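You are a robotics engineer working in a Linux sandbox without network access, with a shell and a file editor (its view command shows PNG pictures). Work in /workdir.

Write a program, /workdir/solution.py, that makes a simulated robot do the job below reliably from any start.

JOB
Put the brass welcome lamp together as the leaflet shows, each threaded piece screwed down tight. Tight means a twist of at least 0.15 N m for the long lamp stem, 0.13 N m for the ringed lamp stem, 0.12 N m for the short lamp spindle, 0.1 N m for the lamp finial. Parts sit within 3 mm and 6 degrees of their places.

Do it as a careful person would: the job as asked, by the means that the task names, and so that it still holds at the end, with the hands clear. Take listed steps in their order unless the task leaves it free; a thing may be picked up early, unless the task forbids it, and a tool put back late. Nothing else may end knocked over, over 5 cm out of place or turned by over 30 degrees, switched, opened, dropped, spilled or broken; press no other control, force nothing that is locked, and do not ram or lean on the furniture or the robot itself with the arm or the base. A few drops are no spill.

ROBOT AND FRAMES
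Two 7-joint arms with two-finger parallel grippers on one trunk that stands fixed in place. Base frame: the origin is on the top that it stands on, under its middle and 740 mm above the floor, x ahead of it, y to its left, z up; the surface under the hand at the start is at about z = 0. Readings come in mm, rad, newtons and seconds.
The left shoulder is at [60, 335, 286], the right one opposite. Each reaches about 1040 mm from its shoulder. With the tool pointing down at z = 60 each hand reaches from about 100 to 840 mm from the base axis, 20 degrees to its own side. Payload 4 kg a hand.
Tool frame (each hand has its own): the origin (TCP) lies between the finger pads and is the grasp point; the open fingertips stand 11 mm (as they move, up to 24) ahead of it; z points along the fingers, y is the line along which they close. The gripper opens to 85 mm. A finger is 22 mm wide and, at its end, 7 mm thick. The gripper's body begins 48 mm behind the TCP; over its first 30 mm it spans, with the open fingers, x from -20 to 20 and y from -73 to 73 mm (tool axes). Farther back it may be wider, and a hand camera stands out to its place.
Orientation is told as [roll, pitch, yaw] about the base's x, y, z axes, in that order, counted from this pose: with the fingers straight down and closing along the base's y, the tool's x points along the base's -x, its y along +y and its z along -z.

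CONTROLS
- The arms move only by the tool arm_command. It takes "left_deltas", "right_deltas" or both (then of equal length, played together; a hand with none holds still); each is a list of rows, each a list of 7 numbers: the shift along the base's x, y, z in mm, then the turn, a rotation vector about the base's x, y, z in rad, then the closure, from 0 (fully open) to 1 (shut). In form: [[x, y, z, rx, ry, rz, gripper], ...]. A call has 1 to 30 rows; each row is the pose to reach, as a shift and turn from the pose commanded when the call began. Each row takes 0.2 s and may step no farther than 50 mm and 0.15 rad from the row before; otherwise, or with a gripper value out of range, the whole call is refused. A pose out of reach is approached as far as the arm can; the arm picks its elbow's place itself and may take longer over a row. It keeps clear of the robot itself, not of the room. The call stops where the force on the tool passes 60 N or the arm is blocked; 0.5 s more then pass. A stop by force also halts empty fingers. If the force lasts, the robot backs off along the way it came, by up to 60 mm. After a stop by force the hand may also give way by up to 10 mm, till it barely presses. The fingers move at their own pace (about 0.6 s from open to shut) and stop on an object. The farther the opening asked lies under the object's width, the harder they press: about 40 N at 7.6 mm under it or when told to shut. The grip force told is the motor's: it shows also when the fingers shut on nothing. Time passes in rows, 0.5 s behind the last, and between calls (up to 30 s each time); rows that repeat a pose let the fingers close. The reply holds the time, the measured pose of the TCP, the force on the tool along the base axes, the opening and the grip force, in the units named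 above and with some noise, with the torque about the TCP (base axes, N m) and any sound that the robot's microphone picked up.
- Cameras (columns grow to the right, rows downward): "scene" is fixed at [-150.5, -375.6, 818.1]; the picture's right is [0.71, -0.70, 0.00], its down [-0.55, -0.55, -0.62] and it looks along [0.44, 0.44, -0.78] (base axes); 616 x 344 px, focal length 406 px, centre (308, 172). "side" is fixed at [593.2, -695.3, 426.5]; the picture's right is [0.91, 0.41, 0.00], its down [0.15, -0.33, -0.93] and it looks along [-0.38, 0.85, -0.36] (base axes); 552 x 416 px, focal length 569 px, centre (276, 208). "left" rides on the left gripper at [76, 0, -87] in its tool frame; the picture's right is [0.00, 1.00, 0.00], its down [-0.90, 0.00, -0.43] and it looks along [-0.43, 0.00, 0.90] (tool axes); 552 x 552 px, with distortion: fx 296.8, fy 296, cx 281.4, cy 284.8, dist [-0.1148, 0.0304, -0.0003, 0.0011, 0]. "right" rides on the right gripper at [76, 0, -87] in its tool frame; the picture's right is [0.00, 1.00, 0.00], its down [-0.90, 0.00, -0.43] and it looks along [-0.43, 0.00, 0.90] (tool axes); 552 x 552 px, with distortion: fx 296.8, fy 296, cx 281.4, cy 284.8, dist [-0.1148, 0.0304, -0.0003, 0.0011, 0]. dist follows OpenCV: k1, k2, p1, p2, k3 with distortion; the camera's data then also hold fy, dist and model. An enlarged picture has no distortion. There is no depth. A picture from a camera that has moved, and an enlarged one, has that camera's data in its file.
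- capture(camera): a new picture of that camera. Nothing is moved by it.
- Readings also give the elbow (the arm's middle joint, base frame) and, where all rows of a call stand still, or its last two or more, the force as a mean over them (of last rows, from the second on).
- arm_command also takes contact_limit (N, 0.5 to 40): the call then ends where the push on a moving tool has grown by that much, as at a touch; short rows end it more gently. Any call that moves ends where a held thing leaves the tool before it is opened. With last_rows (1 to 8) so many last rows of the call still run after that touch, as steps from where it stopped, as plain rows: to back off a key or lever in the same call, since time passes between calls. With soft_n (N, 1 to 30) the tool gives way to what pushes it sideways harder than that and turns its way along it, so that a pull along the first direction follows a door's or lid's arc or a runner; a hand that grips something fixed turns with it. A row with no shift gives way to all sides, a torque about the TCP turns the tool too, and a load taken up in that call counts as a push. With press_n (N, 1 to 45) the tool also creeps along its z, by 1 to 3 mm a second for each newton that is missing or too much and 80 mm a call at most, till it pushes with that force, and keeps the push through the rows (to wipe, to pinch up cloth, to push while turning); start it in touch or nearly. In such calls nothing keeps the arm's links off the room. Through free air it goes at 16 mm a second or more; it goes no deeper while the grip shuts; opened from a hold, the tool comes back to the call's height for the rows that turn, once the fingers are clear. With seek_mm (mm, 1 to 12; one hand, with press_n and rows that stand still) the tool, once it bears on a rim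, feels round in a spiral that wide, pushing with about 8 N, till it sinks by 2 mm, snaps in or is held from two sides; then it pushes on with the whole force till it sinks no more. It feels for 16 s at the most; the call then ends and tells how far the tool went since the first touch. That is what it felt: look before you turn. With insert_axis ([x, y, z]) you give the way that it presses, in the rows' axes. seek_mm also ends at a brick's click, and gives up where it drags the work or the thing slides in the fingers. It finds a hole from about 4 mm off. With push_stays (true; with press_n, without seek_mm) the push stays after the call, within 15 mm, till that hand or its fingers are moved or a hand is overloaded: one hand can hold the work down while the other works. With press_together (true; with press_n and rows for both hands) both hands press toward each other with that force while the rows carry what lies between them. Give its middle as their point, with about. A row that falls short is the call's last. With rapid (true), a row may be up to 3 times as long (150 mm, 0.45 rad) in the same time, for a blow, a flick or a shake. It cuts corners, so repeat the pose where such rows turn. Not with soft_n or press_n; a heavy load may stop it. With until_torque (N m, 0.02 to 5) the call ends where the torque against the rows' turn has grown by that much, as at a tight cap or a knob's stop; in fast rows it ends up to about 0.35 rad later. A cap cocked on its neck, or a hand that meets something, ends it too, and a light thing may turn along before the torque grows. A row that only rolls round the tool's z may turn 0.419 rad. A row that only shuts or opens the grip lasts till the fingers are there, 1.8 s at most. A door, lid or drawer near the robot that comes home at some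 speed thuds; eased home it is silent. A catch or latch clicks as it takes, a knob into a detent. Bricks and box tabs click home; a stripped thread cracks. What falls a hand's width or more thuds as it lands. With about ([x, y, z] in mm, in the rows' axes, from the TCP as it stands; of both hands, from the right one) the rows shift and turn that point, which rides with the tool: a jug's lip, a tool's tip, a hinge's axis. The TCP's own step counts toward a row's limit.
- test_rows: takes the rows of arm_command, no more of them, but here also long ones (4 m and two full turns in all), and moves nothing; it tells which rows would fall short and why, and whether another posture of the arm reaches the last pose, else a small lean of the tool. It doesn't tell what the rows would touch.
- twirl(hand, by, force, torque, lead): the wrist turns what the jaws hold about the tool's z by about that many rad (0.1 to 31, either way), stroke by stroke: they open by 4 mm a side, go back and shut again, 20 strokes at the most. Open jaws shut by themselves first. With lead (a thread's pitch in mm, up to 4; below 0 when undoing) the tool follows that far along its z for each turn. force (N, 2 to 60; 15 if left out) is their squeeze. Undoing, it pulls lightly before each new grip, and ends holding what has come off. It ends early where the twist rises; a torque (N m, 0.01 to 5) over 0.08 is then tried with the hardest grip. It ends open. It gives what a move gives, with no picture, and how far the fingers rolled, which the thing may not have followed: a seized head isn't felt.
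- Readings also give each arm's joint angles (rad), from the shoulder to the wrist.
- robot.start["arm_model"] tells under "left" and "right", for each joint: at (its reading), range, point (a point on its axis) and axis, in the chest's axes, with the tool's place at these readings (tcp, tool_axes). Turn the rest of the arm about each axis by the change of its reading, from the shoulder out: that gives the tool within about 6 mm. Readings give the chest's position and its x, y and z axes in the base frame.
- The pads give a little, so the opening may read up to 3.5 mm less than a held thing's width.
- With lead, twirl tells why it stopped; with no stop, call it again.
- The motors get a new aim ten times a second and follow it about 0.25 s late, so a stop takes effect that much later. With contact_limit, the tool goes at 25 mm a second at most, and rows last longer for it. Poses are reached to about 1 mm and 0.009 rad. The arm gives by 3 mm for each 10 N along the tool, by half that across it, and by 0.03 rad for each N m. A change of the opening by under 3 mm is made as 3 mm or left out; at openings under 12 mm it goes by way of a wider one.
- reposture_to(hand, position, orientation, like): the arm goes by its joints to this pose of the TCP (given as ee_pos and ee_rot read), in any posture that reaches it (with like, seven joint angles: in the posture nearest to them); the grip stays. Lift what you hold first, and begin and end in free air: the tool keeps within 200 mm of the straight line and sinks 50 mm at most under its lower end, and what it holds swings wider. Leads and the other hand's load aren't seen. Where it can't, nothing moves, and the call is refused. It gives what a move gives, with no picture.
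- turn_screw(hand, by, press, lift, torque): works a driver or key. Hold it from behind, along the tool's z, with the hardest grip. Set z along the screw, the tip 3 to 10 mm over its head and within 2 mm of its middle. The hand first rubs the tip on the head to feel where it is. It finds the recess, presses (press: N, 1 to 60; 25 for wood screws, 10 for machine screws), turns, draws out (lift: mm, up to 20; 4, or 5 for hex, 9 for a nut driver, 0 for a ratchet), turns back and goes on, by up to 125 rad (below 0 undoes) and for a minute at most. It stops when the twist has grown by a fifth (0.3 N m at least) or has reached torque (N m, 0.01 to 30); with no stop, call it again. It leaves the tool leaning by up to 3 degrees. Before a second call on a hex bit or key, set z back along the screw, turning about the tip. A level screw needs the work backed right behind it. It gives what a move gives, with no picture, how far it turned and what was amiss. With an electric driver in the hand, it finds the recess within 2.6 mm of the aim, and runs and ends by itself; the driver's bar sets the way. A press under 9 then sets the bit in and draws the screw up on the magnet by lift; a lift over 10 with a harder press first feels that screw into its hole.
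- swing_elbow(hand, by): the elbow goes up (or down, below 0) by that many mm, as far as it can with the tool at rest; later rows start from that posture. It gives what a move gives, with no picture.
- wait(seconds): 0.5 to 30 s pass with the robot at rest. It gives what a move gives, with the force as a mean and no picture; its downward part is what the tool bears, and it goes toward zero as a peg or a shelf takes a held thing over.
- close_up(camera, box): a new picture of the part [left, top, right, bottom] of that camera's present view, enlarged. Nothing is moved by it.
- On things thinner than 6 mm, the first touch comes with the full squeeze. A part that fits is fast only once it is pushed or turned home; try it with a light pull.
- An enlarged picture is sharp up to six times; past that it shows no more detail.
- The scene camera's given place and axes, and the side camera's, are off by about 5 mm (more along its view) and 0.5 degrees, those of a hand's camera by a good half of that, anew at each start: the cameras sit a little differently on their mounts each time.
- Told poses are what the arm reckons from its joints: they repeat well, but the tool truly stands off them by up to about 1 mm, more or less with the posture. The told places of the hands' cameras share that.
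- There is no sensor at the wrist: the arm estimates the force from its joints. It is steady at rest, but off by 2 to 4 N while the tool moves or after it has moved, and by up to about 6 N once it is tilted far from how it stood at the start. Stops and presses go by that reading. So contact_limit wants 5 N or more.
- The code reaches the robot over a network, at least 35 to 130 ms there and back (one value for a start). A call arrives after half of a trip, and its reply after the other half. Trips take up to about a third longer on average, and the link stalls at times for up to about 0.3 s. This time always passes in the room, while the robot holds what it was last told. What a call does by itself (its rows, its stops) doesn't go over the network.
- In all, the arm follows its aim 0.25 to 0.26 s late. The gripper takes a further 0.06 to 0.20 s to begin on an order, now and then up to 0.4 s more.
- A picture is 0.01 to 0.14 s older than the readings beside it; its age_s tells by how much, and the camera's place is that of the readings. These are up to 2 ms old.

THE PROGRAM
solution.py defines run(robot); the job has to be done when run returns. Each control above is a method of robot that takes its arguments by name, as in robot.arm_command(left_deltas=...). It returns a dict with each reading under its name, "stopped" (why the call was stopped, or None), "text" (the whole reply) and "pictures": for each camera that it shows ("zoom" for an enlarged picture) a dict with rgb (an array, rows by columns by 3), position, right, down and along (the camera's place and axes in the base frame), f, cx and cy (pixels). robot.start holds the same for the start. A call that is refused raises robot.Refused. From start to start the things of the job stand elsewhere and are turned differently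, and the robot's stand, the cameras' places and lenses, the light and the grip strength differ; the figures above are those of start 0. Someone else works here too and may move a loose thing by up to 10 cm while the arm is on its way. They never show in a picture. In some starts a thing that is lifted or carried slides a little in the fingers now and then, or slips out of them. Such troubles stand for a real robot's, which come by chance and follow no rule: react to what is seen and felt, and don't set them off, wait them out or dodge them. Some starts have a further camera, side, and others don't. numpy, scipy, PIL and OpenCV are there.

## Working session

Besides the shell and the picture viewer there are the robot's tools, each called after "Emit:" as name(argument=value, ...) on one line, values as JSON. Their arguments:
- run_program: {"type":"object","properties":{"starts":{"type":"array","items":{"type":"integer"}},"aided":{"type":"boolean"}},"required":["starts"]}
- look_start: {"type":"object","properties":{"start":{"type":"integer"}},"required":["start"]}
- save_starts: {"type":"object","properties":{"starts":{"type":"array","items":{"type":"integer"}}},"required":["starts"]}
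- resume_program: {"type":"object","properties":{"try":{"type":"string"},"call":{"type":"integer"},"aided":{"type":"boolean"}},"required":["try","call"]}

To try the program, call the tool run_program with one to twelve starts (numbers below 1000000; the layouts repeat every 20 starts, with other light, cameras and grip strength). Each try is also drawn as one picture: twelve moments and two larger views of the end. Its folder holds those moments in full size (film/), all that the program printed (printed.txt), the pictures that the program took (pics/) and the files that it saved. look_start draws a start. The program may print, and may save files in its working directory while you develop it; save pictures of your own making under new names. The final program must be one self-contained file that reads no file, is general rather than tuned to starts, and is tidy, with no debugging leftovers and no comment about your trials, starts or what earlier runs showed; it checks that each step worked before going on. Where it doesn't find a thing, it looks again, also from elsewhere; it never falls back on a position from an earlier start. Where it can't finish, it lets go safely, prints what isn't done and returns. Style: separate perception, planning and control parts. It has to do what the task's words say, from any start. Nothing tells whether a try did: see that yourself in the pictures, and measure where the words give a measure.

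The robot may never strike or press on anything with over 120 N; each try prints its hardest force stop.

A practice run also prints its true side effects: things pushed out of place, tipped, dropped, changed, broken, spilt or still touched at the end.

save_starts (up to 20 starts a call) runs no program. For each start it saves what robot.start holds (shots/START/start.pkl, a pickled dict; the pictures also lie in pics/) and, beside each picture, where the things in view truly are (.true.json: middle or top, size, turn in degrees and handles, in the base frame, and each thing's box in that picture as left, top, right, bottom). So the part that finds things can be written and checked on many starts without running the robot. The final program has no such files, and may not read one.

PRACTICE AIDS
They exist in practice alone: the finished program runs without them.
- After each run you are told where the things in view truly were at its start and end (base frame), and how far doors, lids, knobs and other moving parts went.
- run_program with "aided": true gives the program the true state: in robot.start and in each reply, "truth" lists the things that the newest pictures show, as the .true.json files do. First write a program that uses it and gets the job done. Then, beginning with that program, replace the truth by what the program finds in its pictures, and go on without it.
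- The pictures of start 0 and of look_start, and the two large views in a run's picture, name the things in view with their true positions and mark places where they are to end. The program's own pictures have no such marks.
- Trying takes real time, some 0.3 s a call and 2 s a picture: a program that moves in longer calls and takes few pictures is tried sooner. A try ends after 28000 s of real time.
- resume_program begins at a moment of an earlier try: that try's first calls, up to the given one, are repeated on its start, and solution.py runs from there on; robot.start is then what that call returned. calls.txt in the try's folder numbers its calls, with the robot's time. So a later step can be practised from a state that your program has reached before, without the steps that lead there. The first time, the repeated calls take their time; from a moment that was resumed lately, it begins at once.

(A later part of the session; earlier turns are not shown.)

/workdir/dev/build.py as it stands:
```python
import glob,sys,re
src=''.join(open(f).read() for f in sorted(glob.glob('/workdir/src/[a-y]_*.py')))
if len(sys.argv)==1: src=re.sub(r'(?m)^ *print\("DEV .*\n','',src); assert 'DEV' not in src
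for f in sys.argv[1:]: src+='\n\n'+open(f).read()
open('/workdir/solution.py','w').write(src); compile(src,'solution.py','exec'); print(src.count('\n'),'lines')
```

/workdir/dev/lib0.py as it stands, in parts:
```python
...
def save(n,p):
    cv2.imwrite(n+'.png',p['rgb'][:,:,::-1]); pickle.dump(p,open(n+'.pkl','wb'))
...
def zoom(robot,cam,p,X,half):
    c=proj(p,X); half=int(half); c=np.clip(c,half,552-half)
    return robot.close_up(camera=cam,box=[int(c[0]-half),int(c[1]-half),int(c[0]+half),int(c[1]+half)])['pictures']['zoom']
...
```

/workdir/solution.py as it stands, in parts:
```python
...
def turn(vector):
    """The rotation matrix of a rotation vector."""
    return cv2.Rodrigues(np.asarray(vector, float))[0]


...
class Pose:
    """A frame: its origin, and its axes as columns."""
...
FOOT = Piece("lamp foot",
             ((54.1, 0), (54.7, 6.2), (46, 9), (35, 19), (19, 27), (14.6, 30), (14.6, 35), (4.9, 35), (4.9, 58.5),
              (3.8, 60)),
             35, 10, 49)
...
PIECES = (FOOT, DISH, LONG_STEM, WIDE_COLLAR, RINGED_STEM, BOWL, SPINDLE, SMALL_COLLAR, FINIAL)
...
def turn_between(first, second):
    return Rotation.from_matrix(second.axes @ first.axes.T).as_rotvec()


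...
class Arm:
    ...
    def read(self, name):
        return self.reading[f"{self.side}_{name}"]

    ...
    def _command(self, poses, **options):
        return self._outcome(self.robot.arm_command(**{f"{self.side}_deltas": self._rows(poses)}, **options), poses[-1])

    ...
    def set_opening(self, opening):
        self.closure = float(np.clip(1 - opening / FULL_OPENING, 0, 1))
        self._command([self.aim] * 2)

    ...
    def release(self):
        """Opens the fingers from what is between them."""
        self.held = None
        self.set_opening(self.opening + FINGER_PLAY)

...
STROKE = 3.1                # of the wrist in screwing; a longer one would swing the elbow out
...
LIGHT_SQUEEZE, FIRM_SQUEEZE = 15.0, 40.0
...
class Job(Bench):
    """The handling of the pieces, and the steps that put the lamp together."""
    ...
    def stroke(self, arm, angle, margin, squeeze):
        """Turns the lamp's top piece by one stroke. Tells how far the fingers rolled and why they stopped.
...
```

Emit:
run_program(starts=[84], aided=true)

```text
start 84: the program ran to its end; ended at 155 s after 100 calls; force stops 0; side effects: none; picture: runs/033_start84/film.png
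truly, at the start (base frame, mm): lamp foot middle [219.0, 105.0, 30.0], turned 52.0 degrees; lamp drip dish middle [262.0, 372.0, 8.0], turned 43.0 degrees; wide lamp collar middle [286.0, -176.0, 6.0], turned -59.0 degrees; lamp oil bowl middle [451.0, -15.0, 12.0], turned 87.0 degrees; small lamp collar middle [407.0, 358.0, 6.0], turned 99.0 degrees; long lamp stem middle [419.0, -163.0, 40.0], turned -76.0 degrees; ringed lamp stem middle [492.0, 284.0, 40.0], turned -62.0 degrees; short lamp spindle middle [208.0, 250.0, 25.0], turned -147.0 degrees; lamp finial middle [371.0, 92.0, 24.0], turned 109.0 degrees; lamp leaflet middle [665.0, 110.0, 133.0], turned -90.0 degrees
truly, at the end (base frame, mm): lamp foot middle [219.0, 105.0, 30.0], turned 52.0 degrees; lamp drip dish middle [262.0, 372.0, 8.0], turned 42.0 degrees; wide lamp collar middle [286.0, -176.0, 6.0], turned -59.0 degrees; lamp oil bowl middle [451.0, -15.0, 12.0], turned 87.0 degrees; small lamp collar middle [407.0, 358.0, 6.0], turned 99.0 degrees; long lamp stem middle [419.0, -163.0, 40.0], turned -76.0 degrees; ringed lamp stem middle [492.0, 284.0, 40.0], turned -62.0 degrees; short lamp spindle middle [208.0, 250.0, 25.0], turned -147.0 degrees; lamp finial middle [371.0, 92.0, 24.0], turned 109.0 degrees; switch module middle [270.0, -410.0, 17.0], turned -90.0 degrees; switch module middle [270.0, -340.0, 17.0], turned -90.0 degrees; pilot light module middle [360.0, -410.0, 16.0], turned -90.0 degrees; switch module middle [270.0, -480.0, 17.0], turned -90.0 degrees; bell push module middle [360.0, -340.0, 17.0], turned -90.0 degrees; fuse holder module middle [360.0, -480.0, 18.0], turned -90.0 degrees; cover frame middle [455.0, -410.0, 4.0], turned -90.0 degrees
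Setback: forced: cannot put down
Setback: forced: cannot put down
Setback: forced: cannot put down
Setback: forced: cannot put down
Setback: forced: cannot put down
Setback: forced: cannot put down
Setback: forced: cannot put down
Setback: forced: cannot put down
Setback: forced: cannot put down
Setback: forced: cannot put down
Setback: forced: cannot put down
Setback: forced: cannot put down
Setback: forced: cannot put down
Setback: forced: cannot put down
Setback: forced: cannot put down
Setback: forced: cannot put down
Setback: forced: cannot put down
Setback: forced: cannot put down
Setback: forced: cannot put down
Setback: forced: cannot put down
Not done: lamp drip dish, long lamp stem, wide lamp collar, ringed lamp stem, lamp oil bowl, short lamp spindle, small lamp collar, lamp finial
```

```bash
cd /workdir && python3 dev/build.py && awk 'length>120' solution.py | wc -l; grep -c "DEV\|forced" solution.py; cp solution.py clean_1645.py; rm -rf src_bak_1610; cp -r src src_bak_1645; md5sum solution.py
```

```text
1964 lines
0
0
d9ebb8efaf0536ca54380ba304cc7973  solution.py
```

Emit:
run_program(starts=[96,97,98,99,100,101,102,103,104,105,106,115])

```text
start 96: the program ran to its end; ended at 1296 s after 520 calls; force stops 0; side effects: none; picture: runs/034_start96/film.png
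truly, at the start (base frame, mm): lamp foot middle [362.0, 303.0, 30.0], turned 154.0 degrees; lamp drip dish middle [63.0, 159.0, 8.0], turned 111.0 degrees; wide lamp collar middle [386.0, 49.0, 6.0], turned -70.0 degrees; lamp oil bowl middle [319.0, -149.0, 12.0], turned -60.0 degrees; small lamp collar middle [119.0, -12.0, 6.0], turned -175.0 degrees; long lamp stem middle [195.0, 114.0, 40.0], turned -83.0 degrees; ringed lamp stem middle [277.0, 104.0, 40.0], turned 79.0 degrees; short lamp spindle middle [337.0, 427.0, 25.0], turned -83.0 degrees; lamp finial middle [323.0, 62.0, 24.0], turned -175.0 degrees; lamp leaflet middle [585.0, 167.0, 133.0], turned -92.0 degrees; bell push module middle [310.0, -340.0, 17.0], turned -90.0 degrees; switch module middle [220.0, -340.0, 17.0], turned -90.0 degrees
truly, at the end (base frame, mm): lamp foot middle [362.0, 303.0, 30.0], turned 152.0 degrees; lamp drip dish middle [362.0, 303.0, 43.0], turned 131.0 degrees; wide lamp collar middle [362.0, 303.0, 116.0], turned -45.0 degrees; lamp oil bowl middle [362.0, 299.0, 181.0], turned -6.0 degrees; small lamp collar middle [362.0, 304.0, 227.0], turned -135.0 degrees; long lamp stem middle [362.0, 303.0, 91.0], turned -50.0 degrees; ringed lamp stem middle [362.0, 303.0, 162.0], turned 110.0 degrees; short lamp spindle middle [362.0, 303.0, 217.0], turned 178.0 degrees; lamp finial middle [362.0, 303.0, 256.0], turned -166.0 degrees; pilot light module middle [310.0, -410.0, 16.0], turned -90.0 degrees; bell push module middle [310.0, -340.0, 17.0], turned -90.0 degrees; switch module middle [220.0, -410.0, 17.0], turned -90.0 degrees; fuse holder module middle [310.0, -480.0, 18.0], turned -90.0 degrees; switch module middle [220.0, -340.0, 17.0], turned -90.0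 degrees; switch module middle [220.0, -480.0, 17.0], turned -90.0 degrees; cover frame middle [405.0, -410.0, 4.0], turned -90.0 degrees
Setback: the ringed lamp stem has slipped out of the hand
The lamp is put together.

start 97: the program ran to its end; ended at 1717 s after 849 calls; force stops 0; side effects: none; picture: runs/034_start97/film.png
truly, at the start (base frame, mm): lamp foot middle [116.0, 106.0, 30.0], turned -83.0 degrees; lamp drip dish middle [392.0, 448.0, 8.0], turned -92.0 degrees; wide lamp collar middle [238.0, -148.0, 6.0], turned 53.0 degrees; lamp oil bowl middle [422.0, -163.0, 12.0], turned 114.0 degrees; small lamp collar middle [338.0, 105.0, 6.0], turned 109.0 degrees; long lamp stem middle [370.0, 233.0, 40.0], turned 38.0 degrees; ringed lamp stem middle [413.0, 49.0, 40.0], turned 71.0 degrees; short lamp spindle middle [251.0, 171.0, 25.0], turned -137.0 degrees; lamp finial middle [259.0, 113.0, 24.0], turned -101.0 degrees; bell push module middle [360.0, -290.0, 17.0], turned -90.0 degrees; lamp leaflet middle [645.0, 124.0, 133.0], turned -94.0 degrees; switch module middle [270.0, -290.0, 17.0], turned -90.0 degrees; cover frame middle [455.0, -360.0, 4.0], turned -90.0 degrees; pilot light module middle [360.0, -360.0, 16.0], turned -90.0 degrees; switch module middle [270.0, -360.0, 17.0], turned -90.0 degrees; switch module middle [270.0, -430.0, 17.0], turned -90.0 degrees
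truly, at the end (base frame, mm): lamp foot middle [116.0, 107.0, 30.0], turned -83.0 degrees; lamp drip dish middle [115.0, 107.0, 43.0], turned -115.0 degrees; wide lamp collar middle [116.0, 107.0, 116.0], turned 89.0 degrees; lamp oil bowl middle [117.0, 112.0, 181.0], turned 170.0 degrees; small lamp collar middle [116.0, 107.0, 227.0], turned 159.0 degrees; long lamp stem middle [116.0, 107.0, 91.0], turned 162.0 degrees; ringed lamp stem middle [116.0, 107.0, 162.0], turned 82.0 degrees; short lamp spindle middle [116.0, 107.0, 217.0], turned -148.0 degrees; lamp finial middle [116.0, 107.0, 256.0], turned -110.0 degrees; switch module middle [270.0, -360.0, 17.0], turned -90.0 degrees; switch module middle [270.0, -430.0, 17.0], turned -90.0 degrees; pilot light module middle [360.0, -360.0, 16.0], turned -90.0 degrees; switch module middle [270.0, -290.0, 17.0], turned -90.0 degrees; fuse holder module middle [360.0, -430.0, 18.0], turned -90.0 degrees; bell push module middle [360.0, -290.0, 17.0], turned -90.0 degrees; cover frame middle [455.0, -360.0, 4.0], turned -90.0 degrees
Setback: the long lamp stem was out of reach
Setback: the long lamp stem has slipped out of the hand
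Setback: the long lamp stem has slipped out of the hand
Setback: the short lamp spindle has slipped out of the hand
The lamp is put together.

start 98: the program ran to its end; ended at 1167 s after 439 calls; force stops 0; side effects: none; picture: runs/034_start98/film.png
truly, at the start (base frame, mm): lamp foot middle [158.0, -16.0, 30.0], turned -104.0 degrees; lamp drip dish middle [343.0, 182.0, 8.0], turned 77.0 degrees; wide lamp collar middle [362.0, -141.0, 6.0], turned -125.0 degrees; lamp oil bowl middle [311.0, 25.0, 12.0], turned 152.0 degrees; small lamp collar middle [146.0, 113.0, 6.0], turned 28.0 degrees; long lamp stem middle [436.0, 14.0, 40.0], turned 117.0 degrees; ringed lamp stem middle [494.0, -119.0, 40.0], turned 92.0 degrees; short lamp spindle middle [466.0, 159.0, 25.0], turned 46.0 degrees; lamp finial middle [466.0, 111.0, 24.0], turned -158.0 degrees; lamp leaflet middle [642.0, 127.0, 133.0], turned -94.0 degrees; bell push module middle [360.0, -390.0, 17.0], turned -90.0 degrees; cover frame middle [455.0, -460.0, 4.0], turned -90.0 degrees; pilot light module middle [360.0, -460.0, 16.0], turned -90.0 degrees; switch module middle [270.0, -390.0, 17.0], turned -90.0 degrees; switch module middle [270.0, -460.0, 17.0], turned -90.0 degrees; fuse holder module middle [360.0, -530.0, 18.0], turned -90.0 degrees
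truly, at the end (base frame, mm): lamp foot middle [158.0, -16.0, 30.0], turned -105.0 degrees; lamp drip dish middle [157.0, -16.0, 43.0], turned 87.0 degrees; wide lamp collar middle [157.0, -17.0, 116.0], turned -84.0 degrees; lamp oil bowl middle [159.0, -11.0, 181.0], turned 161.0 degrees; small lamp collar middle [157.0, -16.0, 227.0], turned 40.0 degrees; long lamp stem middle [158.0, -16.0, 91.0], turned 124.0 degrees; ringed lamp stem middle [158.0, -16.0, 162.0], turned 143.0 degrees; short lamp spindle middle [158.0, -16.0, 217.0], turned 11.0 degrees; lamp finial middle [158.0, -16.0, 256.0], turned 103.0 degrees; switch module middle [270.0, -390.0, 17.0], turned -90.0 degrees; switch module middle [270.0, -460.0, 17.0], turned -90.0 degrees; bell push module middle [360.0, -390.0, 17.0], turned -90.0 degrees; pilot light module middle [360.0, -460.0, 16.0], turned -90.0 degrees; switch module middle [270.0, -530.0, 17.0], turned -90.0 degrees; fuse holder module middle [360.0, -530.0, 18.0], turned -90.0 degrees; cover frame middle [455.0, -460.0, 4.0], turned -90.0 degrees
The lamp is put together.

start 99: the program ran to its end; ended at 1445 s after 580 calls; force stops 0; side effects: none; picture: runs/034_start99/film.png
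truly, at the start (base frame, mm): lamp foot middle [436.0, 299.0, 30.0], turned -132.0 degrees; lamp drip dish middle [204.0, -58.0, 8.0], turned -38.0 degrees; wide lamp collar middle [203.0, -219.0, 6.0], turned -5.0 degrees; lamp oil bowl middle [385.0, -150.0, 12.0], turned 81.0 degrees; small lamp collar middle [322.0, 151.0, 6.0], turned 5.0 degrees; long lamp stem middle [345.0, 63.0, 40.0], turned 109.0 degrees; ringed lamp stem middle [305.0, 337.0, 40.0], turned 85.0 degrees; short lamp spindle middle [461.0, 13.0, 25.0], turned 3.0 degrees; lamp finial middle [199.0, 133.0, 24.0], turned 37.0 degrees; lamp leaflet middle [659.0, 65.0, 133.0], turned -90.0 degrees
truly, at the end (base frame, mm): lamp foot middle [475.0, 369.0, 30.0], turned -170.0 degrees; lamp drip dish middle [475.0, 368.0, 43.0], turned 4.0 degrees; wide lamp collar middle [475.0, 369.0, 116.0], turned 73.0 degrees; lamp oil bowl middle [479.0, 373.0, 181.0], turned 140.0 degrees; small lamp collar middle [475.0, 369.0, 227.0], turned 37.0 degrees; long lamp stem middle [475.0, 369.0, 91.0], turned 102.0 degrees; ringed lamp stem middle [475.0, 369.0, 162.0], turned -9.0 degrees; short lamp spindle middle [475.0, 369.0, 217.0], turned 23.0 degrees; lamp finial middle [475.0, 369.0, 256.0], turned 66.0 degrees; switch module middle [270.0, -410.0, 17.0], turned -90.0 degrees; switch module middle [270.0, -340.0, 17.0], turned -90.0 degrees; pilot light module middle [360.0, -410.0, 16.0], turned -90.0 degrees; switch module middle [270.0, -480.0, 17.0], turned -90.0 degrees; bell push module middle [360.0, -340.0, 17.0], turned -90.0 degrees; fuse holder module middle [360.0, -480.0, 18.0], turned -90.0 degrees; cover frame middle [455.0, -410.0, 4.0], turned -90.0 degrees
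Setback: the lamp foot is not where it was
The lamp is put together.

start 100: the program ran to its end; ended at 1341 s after 507 calls; force stops 0; side effects: none; picture: runs/034_start100/film.png
truly, at the start (base frame, mm): lamp foot middle [289.0, 28.0, 30.0], turned 164.0 degrees; lamp drip dish middle [445.0, 75.0, 8.0], turned 93.0 degrees; wide lamp collar middle [332.0, -117.0, 6.0], turned -136.0 degrees; lamp oil bowl middle [170.0, -216.0, 12.0], turned 108.0 degrees; small lamp collar middle [160.0, -34.0, 6.0], turned -141.0 degrees; long lamp stem middle [484.0, -119.0, 40.0], turned 27.0 degrees; ringed lamp stem middle [406.0, 307.0, 40.0], turned 130.0 degrees; short lamp spindle middle [236.0, 264.0, 25.0], turned 50.0 degrees; lamp finial middle [181.0, 132.0, 24.0], turned 91.0 degrees; lamp leaflet middle [647.0, 51.0, 133.0], turned -92.0 degrees; bell push module middle [360.0, -390.0, 17.0], turned -90.0 degrees; switch module middle [270.0, -390.0, 17.0], turned -90.0 degrees
truly, at the end (base frame, mm): lamp foot middle [289.0, 28.0, 30.0], turned 163.0 degrees; lamp drip dish middle [289.0, 27.0, 43.0], turned 70.0 degrees; wide lamp collar middle [290.0, 28.0, 116.0], turned -134.0 degrees; lamp oil bowl middle [293.0, 30.0, 181.0], turned 121.0 degrees; small lamp collar middle [289.0, 27.0, 227.0], turned 101.0 degrees; long lamp stem middle [289.0, 28.0, 91.0], turned 118.0 degrees; ringed lamp stem middle [289.0, 28.0, 162.0], turned 50.0 degrees; short lamp spindle middle [289.0, 28.0, 217.0], turned -142.0 degrees; lamp finial middle [289.0, 28.0, 256.0], turned 29.0 degrees; switch module middle [270.0, -390.0, 17.0], turned -90.0 degrees; switch module middle [270.0, -460.0, 17.0], turned -90.0 degrees;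 bell push module middle [360.0, -390.0, 17.0], turned -90.0 degrees; pilot light module middle [360.0, -460.0, 16.0], turned -90.0 degrees; switch module middle [270.0, -530.0, 17.0], turned -90.0 degrees; fuse holder module middle [360.0, -530.0, 18.0], turned -90.0 degrees; cover frame middle [455.0, -460.0, 4.0], turned -90.0 degrees
The lamp is put together.

start 101: the program ran to its end; ended at 1313 s after 487 calls; force stops 0; side effects: none; picture: runs/034_start101/film.png
truly, at the start (base frame, mm): lamp foot middle [259.0, 183.0, 30.0], turned 30.0 degrees; lamp drip dish middle [226.0, 362.0, 8.0], turned -52.0 degrees; wide lamp collar middle [336.0, -13.0, 6.0], turned 101.0 degrees; lamp oil bowl middle [282.0, -186.0, 12.0], turned -59.0 degrees; small lamp collar middle [393.0, 185.0, 6.0], turned 62.0 degrees; long lamp stem middle [430.0, -156.0, 40.0], turned -144.0 degrees; ringed lamp stem middle [377.0, 256.0, 40.0], turned 31.0 degrees; short lamp spindle middle [417.0, 13.0, 25.0], turned -106.0 degrees; lamp finial middle [471.0, 281.0, 24.0], turned 34.0 degrees; lamp leaflet middle [647.0, 47.0, 133.0], turned -86.0 degrees; bell push module middle [360.0, -290.0, 17.0], turned -90.0 degrees; switch module middle [270.0, -290.0, 17.0], turned -90.0 degrees
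truly, at the end (base frame, mm): lamp foot middle [259.0, 183.0, 30.0], turned 29.0 degrees; lamp drip dish middle [260.0, 183.0, 43.0], turned -106.0 degrees; wide lamp collar middle [259.0, 183.0, 116.0], turned 93.0 degrees; lamp oil bowl middle [256.0, 178.0, 181.0], turned -46.0 degrees; small lamp collar middle [260.0, 182.0, 227.0], turned 49.0 degrees; long lamp stem middle [259.0, 183.0, 91.0], turned -142.0 degrees; ringed lamp stem middle [259.0, 183.0, 162.0], turned -32.0 degrees; short lamp spindle middle [259.0, 183.0, 217.0], turned -139.0 degrees; lamp finial middle [259.0, 183.0, 256.0], turned -43.0 degrees; switch module middle [270.0, -430.0, 17.0], turned -90.0 degrees; switch module middle [270.0, -360.0, 17.0], turned -90.0 degrees; fuse holder module middle [360.0, -430.0, 18.0], turned -90.0 degrees; pilot light module middle [360.0, -360.0, 16.0], turned -90.0 degrees; switch module middle [270.0, -290.0, 17.0], turned -90.0 degrees; bell push module middle [360.0, -290.0, 17.0], turned -90.0 degrees; switchboard box middle [350.0, -595.0, 20.0], turned -90.0 degrees
The lamp is put together.

start 102: the program ran to its end; ended at 1392 s after 602 calls; force stops 0; side effects: none; picture: runs/034_start102/film.png
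truly, at the start (base frame, mm): lamp foot middle [295.0, -69.0, 30.0], turned -91.0 degrees; lamp drip dish middle [340.0, 97.0, 8.0], turned -148.0 degrees; wide lamp collar middle [131.0, -87.0, 6.0], turned -50.0 degrees; lamp oil bowl middle [237.0, -261.0, 12.0], turned -127.0 degrees; small lamp collar middle [307.0, 350.0, 6.0], turned -134.0 degrees; long lamp stem middle [85.0, 41.0, 40.0], turned 144.0 degrees; ringed lamp stem middle [257.0, 231.0, 40.0], turned -92.0 degrees; short lamp spindle middle [226.0, 181.0, 25.0], turned 154.0 degrees; lamp finial middle [391.0, -102.0, 24.0], turned 50.0 degrees; lamp leaflet middle [552.0, 50.0, 133.0], turned -87.0 degrees; bell push module middle [260.0, -390.0, 17.0], turned -90.0 degrees; cover frame middle [355.0, -460.0, 4.0], turned -90.0 degrees; switch module middle [170.0, -390.0, 17.0], turned -90.0 degrees; pilot light module middle [260.0, -460.0, 16.0], turned -90.0 degrees
truly, at the end (base frame, mm): lamp foot middle [276.0, -117.0, 30.0], turned -91.0 degrees; lamp drip dish middle [276.0, -116.0, 43.0], turned -160.0 degrees; wide lamp collar middle [276.0, -117.0, 116.0], turned -54.0 degrees; lamp oil bowl middle [281.0, -119.0, 181.0], turned 63.0 degrees; small lamp collar middle [275.0, -116.0, 227.0], turned 162.0 degrees; long lamp stem middle [276.0, -117.0, 91.0], turned 76.0 degrees; ringed lamp stem middle [276.0, -117.0, 162.0], turned 73.0 degrees; short lamp spindle middle [276.0, -117.0, 217.0], turned 95.0 degrees; lamp finial middle [276.0, -117.0, 256.0], turned -15.0 degrees; bell push module middle [260.0, -390.0, 17.0], turned -90.0 degrees; pilot light module middle [260.0, -460.0, 16.0], turned -90.0 degrees; switch module middle [170.0, -390.0, 17.0], turned -90.0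 degrees; switch module middle [170.0, -460.0, 17.0], turned -90.0 degrees; cover frame middle [355.0, -460.0, 4.0], turned -90.0 degrees; fuse holder module middle [260.0, -530.0, 18.0], turned -90.0 degrees; switch module middle [170.0, -530.0, 17.0], turned -90.0 degrees
Setback: the lamp foot is not where it was
Setback: the ringed lamp stem has slipped out of the hand
The lamp is put together.

start 103: the program ran to its end; ended at 1105 s after 432 calls; force stops 0; side effects: none; picture: runs/034_start103/film.png
truly, at the start (base frame, mm): lamp foot middle [269.0, -48.0, 30.0], turned 47.0 degrees; lamp drip dish middle [159.0, 153.0, 8.0], turned 134.0 degrees; wide lamp collar middle [400.0, -85.0, 6.0], turned -32.0 degrees; lamp oil bowl middle [399.0, -361.0, 12.0], turned 101.0 degrees; small lamp collar middle [457.0, 107.0, 6.0], turned -59.0 degrees; long lamp stem middle [438.0, -209.0, 40.0], turned -23.0 degrees; ringed lamp stem middle [410.0, 25.0, 40.0], turned 117.0 degrees; short lamp spindle middle [496.0, -1.0, 25.0], turned 83.0 degrees; lamp finial middle [472.0, -70.0, 24.0], turned -93.0 degrees; lamp leaflet middle [654.0, -92.0, 133.0], turned -91.0 degrees; bell push module middle [360.0, -490.0, 17.0], turned -90.0 degrees; switch module middle [270.0, -490.0, 17.0], turned -90.0 degrees; cover frame middle [455.0, -560.0, 4.0], turned -90.0 degrees; pilot light module middle [360.0, -560.0, 16.0], turned -90.0 degrees
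truly, at the end (base frame, mm): lamp foot middle [269.0, -48.0, 30.0], turned 44.0 degrees; lamp drip dish middle [269.0, -48.0, 43.0], turned 105.0 degrees; wide lamp collar middle [269.0, -48.0, 116.0], turned 8.0 degrees; lamp oil bowl middle [269.0, -43.0, 181.0], turned 169.0 degrees; small lamp collar middle [268.0, -48.0, 227.0], turned -52.0 degrees; long lamp stem middle [269.0, -48.0, 91.0], turned -8.0 degrees; ringed lamp stem middle [269.0, -48.0, 162.0], turned 104.0 degrees; short lamp spindle middle [269.0, -48.0, 217.0], turned -54.0 degrees; lamp finial middle [269.0, -48.0, 256.0], turned -122.0 degrees; switch module middle [270.0, -490.0, 17.0], turned -90.0 degrees; bell push module middle [360.0, -490.0, 17.0], turned -90.0 degrees; switch module middle [270.0, -560.0, 17.0], turned -90.0 degrees; pilot light module middle [360.0, -560.0, 16.0], turned -90.0 degrees; switch module middle [270.0, -630.0, 17.0], turned -90.0 degrees
Setback: the lamp oil bowl is not where it was
The lamp is put together.

start 104: the program ran to its end; ended at 1458 s after 633 calls; force stops 0; side effects: none; picture: runs/034_start104/film.png
truly, at the start (base frame, mm): lamp foot middle [219.0, 105.0, 30.0], turned 52.0 degrees; lamp drip dish middle [262.0, 372.0, 8.0], turned 43.0 degrees; wide lamp collar middle [286.0, -176.0, 6.0], turned -59.0 degrees; lamp oil bowl middle [451.0, -15.0, 12.0], turned 87.0 degrees; small lamp collar middle [407.0, 358.0, 6.0], turned 99.0 degrees; long lamp stem middle [419.0, -163.0, 40.0], turned -76.0 degrees; ringed lamp stem middle [492.0, 284.0, 40.0], turned -62.0 degrees; short lamp spindle middle [208.0, 250.0, 25.0], turned -147.0 degrees; lamp finial middle [371.0, 92.0, 24.0], turned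 109.0 degrees; lamp leaflet middle [665.0, 110.0, 133.0], turned -90.0 degrees; bell push module middle [360.0, -340.0, 17.0], turned -90.0 degrees; switch module middle [270.0, -340.0, 17.0], turned -90.0 degrees
truly, at the end (base frame, mm): lamp foot middle [219.0, 106.0, 30.0], turned 50.0 degrees; lamp drip dish middle [219.0, 106.0, 43.0], turned -31.0 degrees; wide lamp collar middle [219.0, 106.0, 116.0], turned -51.0 degrees; lamp oil bowl middle [223.0, 103.0, 181.0], turned 63.0 degrees; small lamp collar middle [219.0, 105.0, 227.0], turned 42.0 degrees; long lamp stem middle [219.0, 106.0, 91.0], turned -92.0 degrees; ringed lamp stem middle [219.0, 106.0, 162.0], turned -170.0 degrees; short lamp spindle middle [219.0, 106.0, 217.0], turned 128.0 degrees; lamp finial middle [219.0, 106.0, 256.0], turned -105.0 degrees; switch module middle [270.0, -410.0, 17.0], turned -90.0 degrees; switch module middle [270.0, -340.0, 17.0], turned -90.0 degrees; pilot light module middle [360.0, -410.0, 16.0], turned -90.0 degrees; switch module middle [270.0, -480.0, 17.0], turned -90.0 degrees; bell push module middle [360.0, -340.0, 17.0], turned -90.0 degrees; fuse holder module middle [360.0, -480.0, 18.0], turned -90.0 degrees; cover frame middle [455.0, -410.0, 4.0], turned -90.0 degrees
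Setback: the lamp drip dish is not where it was
Setback: the lamp oil bowl has slipped out of the hand
Setback: the lamp finial has slipped out of the hand
The lamp is put together.

start 105: the program ran to its end; ended at 1207 s after 463 calls; force stops 0; side effects: none; picture: runs/034_start105/film.png
truly, at the start (base frame, mm): lamp foot middle [331.0, 178.0, 30.0], turned 116.0 degrees; lamp drip dish middle [145.0, 78.0, 8.0], turned 104.0 degrees; wide lamp collar middle [148.0, -114.0, 6.0], turned -148.0 degrees; lamp oil bowl middle [433.0, -127.0, 12.0], turned -87.0 degrees; small lamp collar middle [460.0, 172.0, 6.0], turned 84.0 degrees; long lamp stem middle [401.0, 55.0, 40.0], turned 80.0 degrees; ringed lamp stem middle [472.0, 85.0, 40.0], turned 159.0 degrees; short lamp spindle middle [354.0, 351.0, 25.0], turned -156.0 degrees; lamp finial middle [281.0, 39.0, 24.0], turned -103.0 degrees; lamp leaflet middle [657.0, 177.0, 133.0], turned -87.0 degrees; bell push module middle [360.0, -290.0, 17.0], turned -90.0 degrees; switch module middle [270.0, -290.0, 17.0], turned -90.0 degrees; pilot light module middle [360.0, -360.0, 16.0], turned -90.0 degrees; switch module middle [270.0, -360.0, 17.0], turned -90.0 degrees; cover frame middle [455.0, -360.0, 4.0], turned -90.0 degrees
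truly, at the end (base frame, mm): lamp foot middle [331.0, 178.0, 30.0], turned 115.0 degrees; lamp drip dish middle [331.0, 179.0, 43.0], turned 90.0 degrees; wide lamp collar middle [330.0, 178.0, 116.0], turned -104.0 degrees; lamp oil bowl middle [327.0, 177.0, 181.0], turned -73.0 degrees; small lamp collar middle [332.0, 178.0, 227.0], turned 84.0 degrees; long lamp stem middle [331.0, 178.0, 91.0], turned 77.0 degrees; ringed lamp stem middle [331.0, 178.0, 162.0], turned 166.0 degrees; short lamp spindle middle [331.0, 178.0, 217.0], turned 144.0 degrees; lamp finial middle [331.0, 178.0, 256.0], turned -103.0 degrees; switch module middle [270.0, -360.0, 17.0], turned -90.0 degrees; switch module middle [270.0, -430.0, 17.0], turned -90.0 degrees; pilot light module middle [360.0, -360.0, 16.0], turned -90.0 degrees; switch module middle [270.0, -290.0, 17.0], turned -90.0 degrees; fuse holder module middle [360.0, -430.0, 18.0], turned -90.0 degrees; bell push module middle [360.0, -290.0, 17.0], turned -90.0 degrees; cover frame middle [455.0, -360.0, 4.0], turned -90.0 degrees
The lamp is put together.

start 106: the program ran to its end; ended at 1211 s after 509 calls; force stops 0; side effects: none; picture: runs/034_start106/film.png
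truly, at the start (base frame, mm): lamp foot middle [250.0, -18.0, 30.0], turned 84.0 degrees; lamp drip dish middle [262.0, 159.0, 8.0], turned -40.0 degrees; wide lamp collar middle [474.0, -9.0, 6.0], turned 97.0 degrees; lamp oil bowl middle [259.0, -197.0, 12.0], turned 92.0 degrees; small lamp collar middle [366.0, 42.0, 6.0], turned -5.0 degrees; long lamp stem middle [102.0, -3.0, 40.0], turned -150.0 degrees; ringed lamp stem middle [467.0, -123.0, 40.0], turned 67.0 degrees; short lamp spindle middle [420.0, 286.0, 25.0], turned 83.0 degrees; lamp finial middle [360.0, -73.0, 24.0], turned 71.0 degrees; lamp leaflet middle [650.0, -1.0, 133.0], turned -91.0 degrees; bell push module middle [360.0, -390.0, 17.0], turned -90.0 degrees; cover frame middle [455.0, -460.0, 4.0], turned -90.0 degrees; pilot light module middle [360.0, -460.0, 16.0], turned -90.0 degrees; switch module middle [270.0, -390.0, 17.0], turned -90.0 degrees; switch module middle [270.0, -460.0, 17.0], turned -90.0 degrees; fuse holder module middle [360.0, -530.0, 18.0], turned -90.0 degrees
truly, at the end (base frame, mm): lamp foot middle [171.0, 40.0, 30.0], turned 83.0 degrees; lamp drip dish middle [172.0, 40.0, 43.0], turned -44.0 degrees; wide lamp collar middle [171.0, 40.0, 116.0], turned 32.0 degrees; lamp oil bowl middle [176.0, 37.0, 181.0], turned 58.0 degrees; small lamp collar middle [172.0, 39.0, 227.0], turned -29.0 degrees; long lamp stem middle [171.0, 40.0, 91.0], turned -171.0 degrees; ringed lamp stem middle [171.0, 40.0, 162.0], turned 61.0 degrees; short lamp spindle middle [171.0, 40.0, 217.0], turned -18.0 degrees; lamp finial middle [171.0, 40.0, 256.0], turned 18.0 degrees; switch module middle [270.0, -390.0, 17.0], turned -90.0 degrees; switch module middle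 [270.0, -460.0, 17.0], turned -90.0 degrees; bell push module middle [360.0, -390.0, 17.0], turned -90.0 degrees; pilot light module middle [360.0, -460.0, 16.0], turned -90.0 degrees; switch module middle [270.0, -530.0, 17.0], turned -90.0 degrees; fuse holder module middle [360.0, -530.0, 18.0], turned -90.0 degrees; cover frame middle [455.0, -460.0, 4.0], turned -90.0 degrees
Setback: the lamp foot is not where it was
Setback: the small lamp collar has slipped out of the hand
The lamp is put together.

start 115: the program ran to its end; ended at 1276 s after 544 calls; force stops 0; side effects: none; picture: runs/034_start115/film.png
truly, at the start (base frame, mm): lamp foot middle [184.0, -152.0, 30.0], turned -34.0 degrees; lamp drip dish middle [249.0, 159.0, 8.0], turned 70.0 degrees; wide lamp collar middle [187.0, -304.0, 6.0], turned 106.0 degrees; lamp oil bowl middle [362.0, -334.0, 12.0], turned 85.0 degrees; small lamp collar middle [403.0, -62.0, 6.0], turned -100.0 degrees; long lamp stem middle [233.0, 4.0, 40.0], turned -67.0 degrees; ringed lamp stem middle [361.0, 166.0, 40.0], turned 50.0 degrees; short lamp spindle middle [388.0, 253.0, 25.0], turned -154.0 degrees; lamp finial middle [374.0, -182.0, 24.0], turned 21.0 degrees; lamp leaflet middle [588.0, -120.0, 133.0], turned -91.0 degrees; bell push module middle [310.0, -440.0, 17.0], turned -90.0 degrees; cover frame middle [405.0, -510.0, 4.0], turned -90.0 degrees; pilot light module middle [310.0, -510.0, 16.0], turned -90.0 degrees; switch module middle [220.0, -440.0, 17.0], turned -90.0 degrees; fuse holder module middle [310.0, -580.0, 18.0], turned -90.0 degrees; switch module middle [220.0, -510.0, 17.0], turned -90.0 degrees
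truly, at the end (base frame, mm): lamp foot middle [184.0, -152.0, 30.0], turned -35.0 degrees; lamp drip dish middle [184.0, -151.0, 43.0], turned 40.0 degrees; wide lamp collar middle [184.0, -152.0, 116.0], turned 62.0 degrees; lamp oil bowl middle [189.0, -150.0, 181.0], turned 102.0 degrees; small lamp collar middle [184.0, -151.0, 227.0], turned -131.0 degrees; long lamp stem middle [184.0, -152.0, 91.0], turned -114.0 degrees; ringed lamp stem middle [184.0, -152.0, 162.0], turned -21.0 degrees; short lamp spindle middle [184.0, -152.0, 217.0], turned 114.0 degrees; lamp finial middle [184.0, -152.0, 256.0], turned -26.0 degrees; bell push module middle [310.0, -440.0, 17.0], turned -90.0 degrees; switch module middle [220.0, -440.0, 17.0], turned -90.0 degrees; pilot light module middle [310.0, -510.0, 16.0], turned -90.0 degrees; switch module middle [220.0, -510.0, 17.0], turned -90.0 degrees; fuse holder module middle [310.0, -580.0, 18.0], turned -90.0 degrees; cover frame middle [405.0, -510.0, 4.0], turned -90.0 degrees; switch module middle [220.0, -580.0, 17.0], turned -90.0 degrees
Setback: the lamp finial was out of reach
The lamp is put together.
```

```bash
cd /workdir; python3 - <<'EOF'
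from PIL import Image, ImageDraw
import glob,os
st=[96,97,98,99,100,101,102,103,104,105,106,115]
M=Image.new("RGB",(6*200,2*200))
for i,s in enumerate(st):
    f=sorted(glob.glob(f"runs/034_start{s}/pics/*zoom.png"),key=lambda p:int(os.path.basename(p).split('_')[0]))[-1]
    im=Image.open(f).convert("RGB").resize((200,200),Image.LANCZOS); ImageDraw.Draw(im).text((3,3),str(s),fill=(255,255,0))
    M.paste(im,((i%6)*200,(i//6)*200))
M.save("tmp/ends34.png")
EOF
```

```text
(no output)
```

View /workdir/tmp/ends34.png

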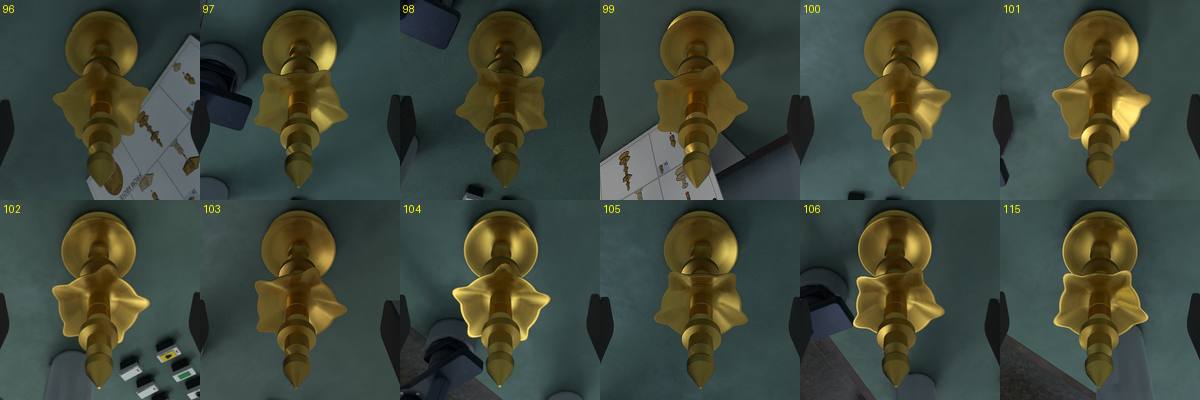

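```bash
cd /workdir && cat > dev/undo.py <<'EOF'
_tighten = Job.tighten


def _angles(arm, piece):
    rep = arm.robot.capture(camera="scene")
    rep2 = arm.robot.capture(camera=arm.side)
    truth = {t["name"]: t for r in (rep, rep2) for t in r.get("truth") or []}
    def ang(name):
        t = truth.get(name)
        return None if t is None else next((v for k, v in t.items() if "turn" in k or "yaw" in k), None)
    below = [p for p in PIECES[:PIECES.index(piece)] if p.lead or p is FOOT][-1]
    return ang(piece.name), ang(below.name)


def _probe(self, arm, body):
    ok = _tighten(self, arm, body)
    piece = body.piece
    out = [f"{piece.name} need {piece.twist} ok={ok} start {_angles(arm, piece)}"]
    for limit in (piece.twist, piece.twist + 0.05, piece.twist + 0.1):
        arm.set_opening(0)
        arm.set_opening(0)
        start = arm.aim
        rows = [Pose(start.origin, start.axes @ turn((0, 0, -0.008 * (k + 1)))) for k in range(30)]
        stopped = arm._command(rows, until_torque=limit)
        rolled = np.linalg.norm(turn_between(start, arm.pose))
        grip = arm.read("grasp_force")
        arm.release()
        out.append(f"   undo {limit:.2f}: {'held' if stopped else 'GAVE'} wrist {math.degrees(rolled):.1f} deg grip {grip} -> {_angles(arm, piece)}")
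    print("\n".join(out))
    return _tighten(self, arm, body)


Job.tighten = _probe
EOF
python3 - <<'EOF'
import re
src=open('/workdir/clean_1645.py').read()
open('/workdir/solution.py','w').write(src+"\n\n"+open('/workdir/dev/undo.py').read())
EOF
python3 -c "import solution"; ls shots | head -3; cat $(ls shots/*/pics/*.true.json 2>/dev/null | head -1) | head -c 400
```

```text
0
1
10
{"time_s": 0.0, "things": [{"name": "lamp foot", "centre": [289.0, 28.0, 30.0], "size": [110.0, 110.0, 60.0], "yaw": 164.0, "tilt": 0, "foot_top_z": [0.0, 60.0], "box": [57, 77, 152, 181]}, {"name": "lamp drip dish", "centre": [445.0, 75.0, 8.0], "size": [116.0, 116.0, 16.0], "yaw": 93.0, "tilt": 0, "foot_top_z": [0.0, 16.0], "box": [118, 210, 202, 291]}, {"name": "wide lamp collar", "centre": [33
```

Emit:
run_program(starts=[103,76], aided=true)

```text
start 103: the program ran to its end; ended at 1345 s after 536 calls; force stops 0; side effects: none; picture: runs/035_start103/film.png
truly, at the start (base frame, mm): lamp foot middle [269.0, -48.0, 30.0], turned 47.0 degrees; lamp drip dish middle [159.0, 153.0, 8.0], turned 134.0 degrees; wide lamp collar middle [400.0, -85.0, 6.0], turned -32.0 degrees; lamp oil bowl middle [399.0, -361.0, 12.0], turned 101.0 degrees; small lamp collar middle [457.0, 107.0, 6.0], turned -59.0 degrees; long lamp stem middle [438.0, -209.0, 40.0], turned -23.0 degrees; ringed lamp stem middle [410.0, 25.0, 40.0], turned 117.0 degrees; short lamp spindle middle [496.0, -1.0, 25.0], turned 83.0 degrees; lamp finial middle [472.0, -70.0, 24.0], turned -93.0 degrees; lamp leaflet middle [654.0, -92.0, 133.0], turned -91.0 degrees; bell push module middle [360.0, -490.0, 17.0], turned -90.0 degrees; switch module middle [270.0, -490.0, 17.0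], turned -90.0 degrees; cover frame middle [455.0, -560.0, 4.0], turned -90.0 degrees; pilot light module middle [360.0, -560.0, 16.0], turned -90.0 degrees
truly, at the end (base frame, mm): lamp foot middle [268.0, -48.0, 30.0], turned 41.0 degrees; lamp drip dish middle [268.0, -47.0, 43.0], turned 103.0 degrees; wide lamp collar middle [267.0, -48.0, 116.0], turned 9.0 degrees; lamp oil bowl middle [269.0, -42.0, 181.0], turned 155.0 degrees; small lamp collar middle [267.0, -47.0, 227.0], turned -45.0 degrees; long lamp stem middle [268.0, -48.0, 91.0], turned -10.0 degrees; ringed lamp stem middle [268.0, -48.0, 162.0], turned 103.0 degrees; short lamp spindle middle [268.0, -48.0, 217.0], turned -43.0 degrees; lamp finial middle [268.0, -48.0, 256.0], turned -116.0 degrees; switch module middle [270.0, -490.0, 17.0], turned -90.0 degrees; bell push module middle [360.0, -490.0, 17.0], turned -90.0 degrees; switch module middle [270.0, -560.0, 17.0], turned -90.0 degrees; pilot light module middle [360.0, -560.0, 16.0], turned -90.0 degrees; switch module middle [270.0, -630.0, 17.0], turned -90.0 degrees
long lamp stem need 0.15 ok=True start (-8.0, 45.0)
   undo 0.15: held wrist 0.2 deg grip 34.8 -> (-8.0, 45.0)
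   undo 0.20: held wrist 0.1 deg grip 35.2 -> (-8.0, 45.0)
   undo 0.25: held wrist 0.3 deg grip 35.0 -> (-7.0, 45.0)
ringed lamp stem need 0.13 ok=True start (105.0, -11.0)
   undo 0.13: held wrist 0.1 deg grip 35.1 -> (105.0, -11.0)
   undo 0.18: held wrist 0.1 deg grip 34.1 -> (105.0, -11.0)
   undo 0.23: held wrist 0.5 deg grip 35.1 -> (105.0, -11.0)
short lamp spindle need 0.12 ok=True start (-45.0, 101.0)
   undo 0.12: held wrist 0.4 deg grip 35.3 -> (-45.0, 101.0)
   undo 0.17: held wrist 1.0 deg grip 34.8 -> (-45.0, 101.0)
   undo 0.22: held wrist 8.3 deg grip 35.0 -> (-44.0, 102.0)
lamp finial need 0.1 ok=True start (-121.0, -47.0)
   undo 0.10: held wrist 0.7 deg grip 34.7 -> (-121.0, -47.0)
   undo 0.15: held wrist 4.0 deg grip 34.8 -> (-120.0, -47.0)
   undo 0.20: GAVE wrist 13.3 deg grip 34.7 -> (-112.0, -42.0)
The lamp is put together.

start 76: the program ran to its end; ended at 1721 s after 643 calls; force stops 0; side effects: none; picture: runs/035_start76/film.png
truly, at the start (base frame, mm): lamp foot middle [362.0, 303.0, 30.0], turned 154.0 degrees; lamp drip dish middle [63.0, 159.0, 8.0], turned 111.0 degrees; wide lamp collar middle [386.0, 49.0, 6.0], turned -70.0 degrees; lamp oil bowl middle [319.0, -149.0, 12.0], turned -60.0 degrees; small lamp collar middle [119.0, -12.0, 6.0], turned -175.0 degrees; long lamp stem middle [195.0, 114.0, 40.0], turned -83.0 degrees; ringed lamp stem middle [277.0, 104.0, 40.0], turned 79.0 degrees; short lamp spindle middle [337.0, 427.0, 25.0], turned -83.0 degrees; lamp finial middle [323.0, 62.0, 24.0], turned -175.0 degrees; lamp leaflet middle [585.0, 167.0, 133.0], turned -92.0 degrees; bell push module middle [310.0, -340.0, 17.0], turned -90.0 degrees
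truly, at the end (base frame, mm): lamp foot middle [361.0, 303.0, 30.0], turned 150.0 degrees; lamp drip dish middle [361.0, 302.0, 43.0], turned 128.0 degrees; wide lamp collar middle [361.0, 303.0, 116.0], turned -58.0 degrees; lamp oil bowl middle [359.0, 297.0, 181.0], turned -21.0 degrees; small lamp collar middle [361.0, 302.0, 227.0], turned -150.0 degrees; long lamp stem middle [361.0, 303.0, 91.0], turned -48.0 degrees; ringed lamp stem middle [361.0, 303.0, 162.0], turned 89.0 degrees; short lamp spindle middle [361.0, 303.0, 217.0], turned 74.0 degrees; lamp finial middle [361.0, 303.0, 256.0], turned -180.0 degrees; pilot light module middle [310.0, -410.0, 16.0], turned -90.0 degrees; bell push module middle [310.0, -340.0, 17.0], turned -90.0 degrees; switch module middle [220.0, -410.0, 17.0], turned -90.0 degrees; fuse holder module middle [310.0, -480.0, 18.0], turned -90.0 degrees; switch module middle [220.0, -340.0, 17.0], turned -90.0 degrees; switch module middle [220.0, -480.0, 17.0], turned -90.0 degrees; cover frame middle [405.0, -410.0, 4.0], turned -90.0 degrees
long lamp stem need 0.15 ok=True start (-39.0, 154.0)
   undo 0.15: held wrist 4.2 deg grip 20.5 -> (-39.0, 154.0)
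   undo 0.20: held wrist 0.6 deg grip 20.8 -> (-39.0, 154.0)
   undo 0.25: held wrist 0.4 deg grip 20.8 -> (-38.0, 154.0)
ringed lamp stem need 0.13 ok=True start (101.0, -44.0)
   undo 0.13: held wrist 2.1 deg grip 20.7 -> (101.0, -44.0)
   undo 0.18: held wrist 0.8 deg grip 20.2 -> (101.0, -43.0)
   undo 0.23: held wrist 1.4 deg grip 20.7 -> (102.0, -43.0)
short lamp spindle need 0.12 ok=True start (87.0, 96.0)
   undo 0.12: held wrist 0.5 deg grip 21.2 -> (87.0, 96.0)
   undo 0.17: held wrist 2.1 deg grip 20.9 -> (87.0, 96.0)
   undo 0.22: held wrist 0.7 deg grip 20.3 -> (88.0, 96.0)
lamp finial need 0.1 ok=True start (-169.0, 78.0)
   undo 0.10: held wrist 0.6 deg grip 20.0 -> (-169.0, 78.0)
   undo 0.15: held wrist 0.4 deg grip 21.2 -> (-169.0, 78.0)
   undo 0.20: held wrist 0.3 deg grip 20.3 -> (-169.0, 78.0)
The lamp is put together.
```

```bash
cd /workdir && cat > dev/curve.py <<'EOF'
_tighten = Job.tighten


def _angles(arm, piece):
    rep = arm.robot.capture(camera="scene")
    rep2 = arm.robot.capture(camera=arm.side)
    truth = {t["name"]: t for r in (rep, rep2) for t in r.get("truth") or []}
    names = [p.name for p in PIECES[:PIECES.index(piece) + 1] if p.lead or p is FOOT]
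    return [truth[n]["yaw"] if n in truth else None for n in names]


_ready = Job.get_ready


def _air(self):
    _ready(self)
    arm = self.arms["right"]
    for limit in (0.03, 0.06, 0.1, 0.15, 0.2):
        stops = []
        for way in (1, -1, 1, -1, 1, -1):
            start = arm.aim
            rows = [Pose(start.origin, start.axes @ turn((0, 0, way * 0.008 * (k + 1)))) for k in range(30)]
            stops.append(int(bool(arm._command(rows, until_torque=limit))))
        print("air", limit, stops)


def _probe(self, arm, body):
    piece = body.piece
    print(piece.name, "need", piece.twist, _angles(arm, piece))
    for torque in (0.03, 0.05, 0.08):
        rolled, stopped = self.stroke(arm, STROKE, torque - piece.twist, LIGHT_SQUEEZE)
        print(f"   free {torque}: rolled {rolled:.2f} {stopped[-28:]} {_angles(arm, piece)}")
    for _ in range(12):
        rolled, stopped = self.stroke(arm, STROKE, 0.085 - piece.twist, LIGHT_SQUEEZE)
        if stopped:
            print(f"   run 0.085: rolled {rolled:.2f} {stopped[-28:]} {_angles(arm, piece)}")
            if rolled < 0.3:
                break
    for torque in (0.10, 0.13, 0.16, 0.2, 0.25, 0.3):
        rolled, stopped = self.stroke(arm, STROKE, torque - piece.twist, FIRM_SQUEEZE)
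        print(f"   firm {torque}: rolled {rolled:.2f} {stopped[-28:]} {_angles(arm, piece)}")
    return True


Job.tighten = _probe
Job.get_ready = _air
EOF
cat clean_1645.py <(echo; echo) dev/curve.py > solution.py; python3 -c "import solution"
```

```text
(no output)
```

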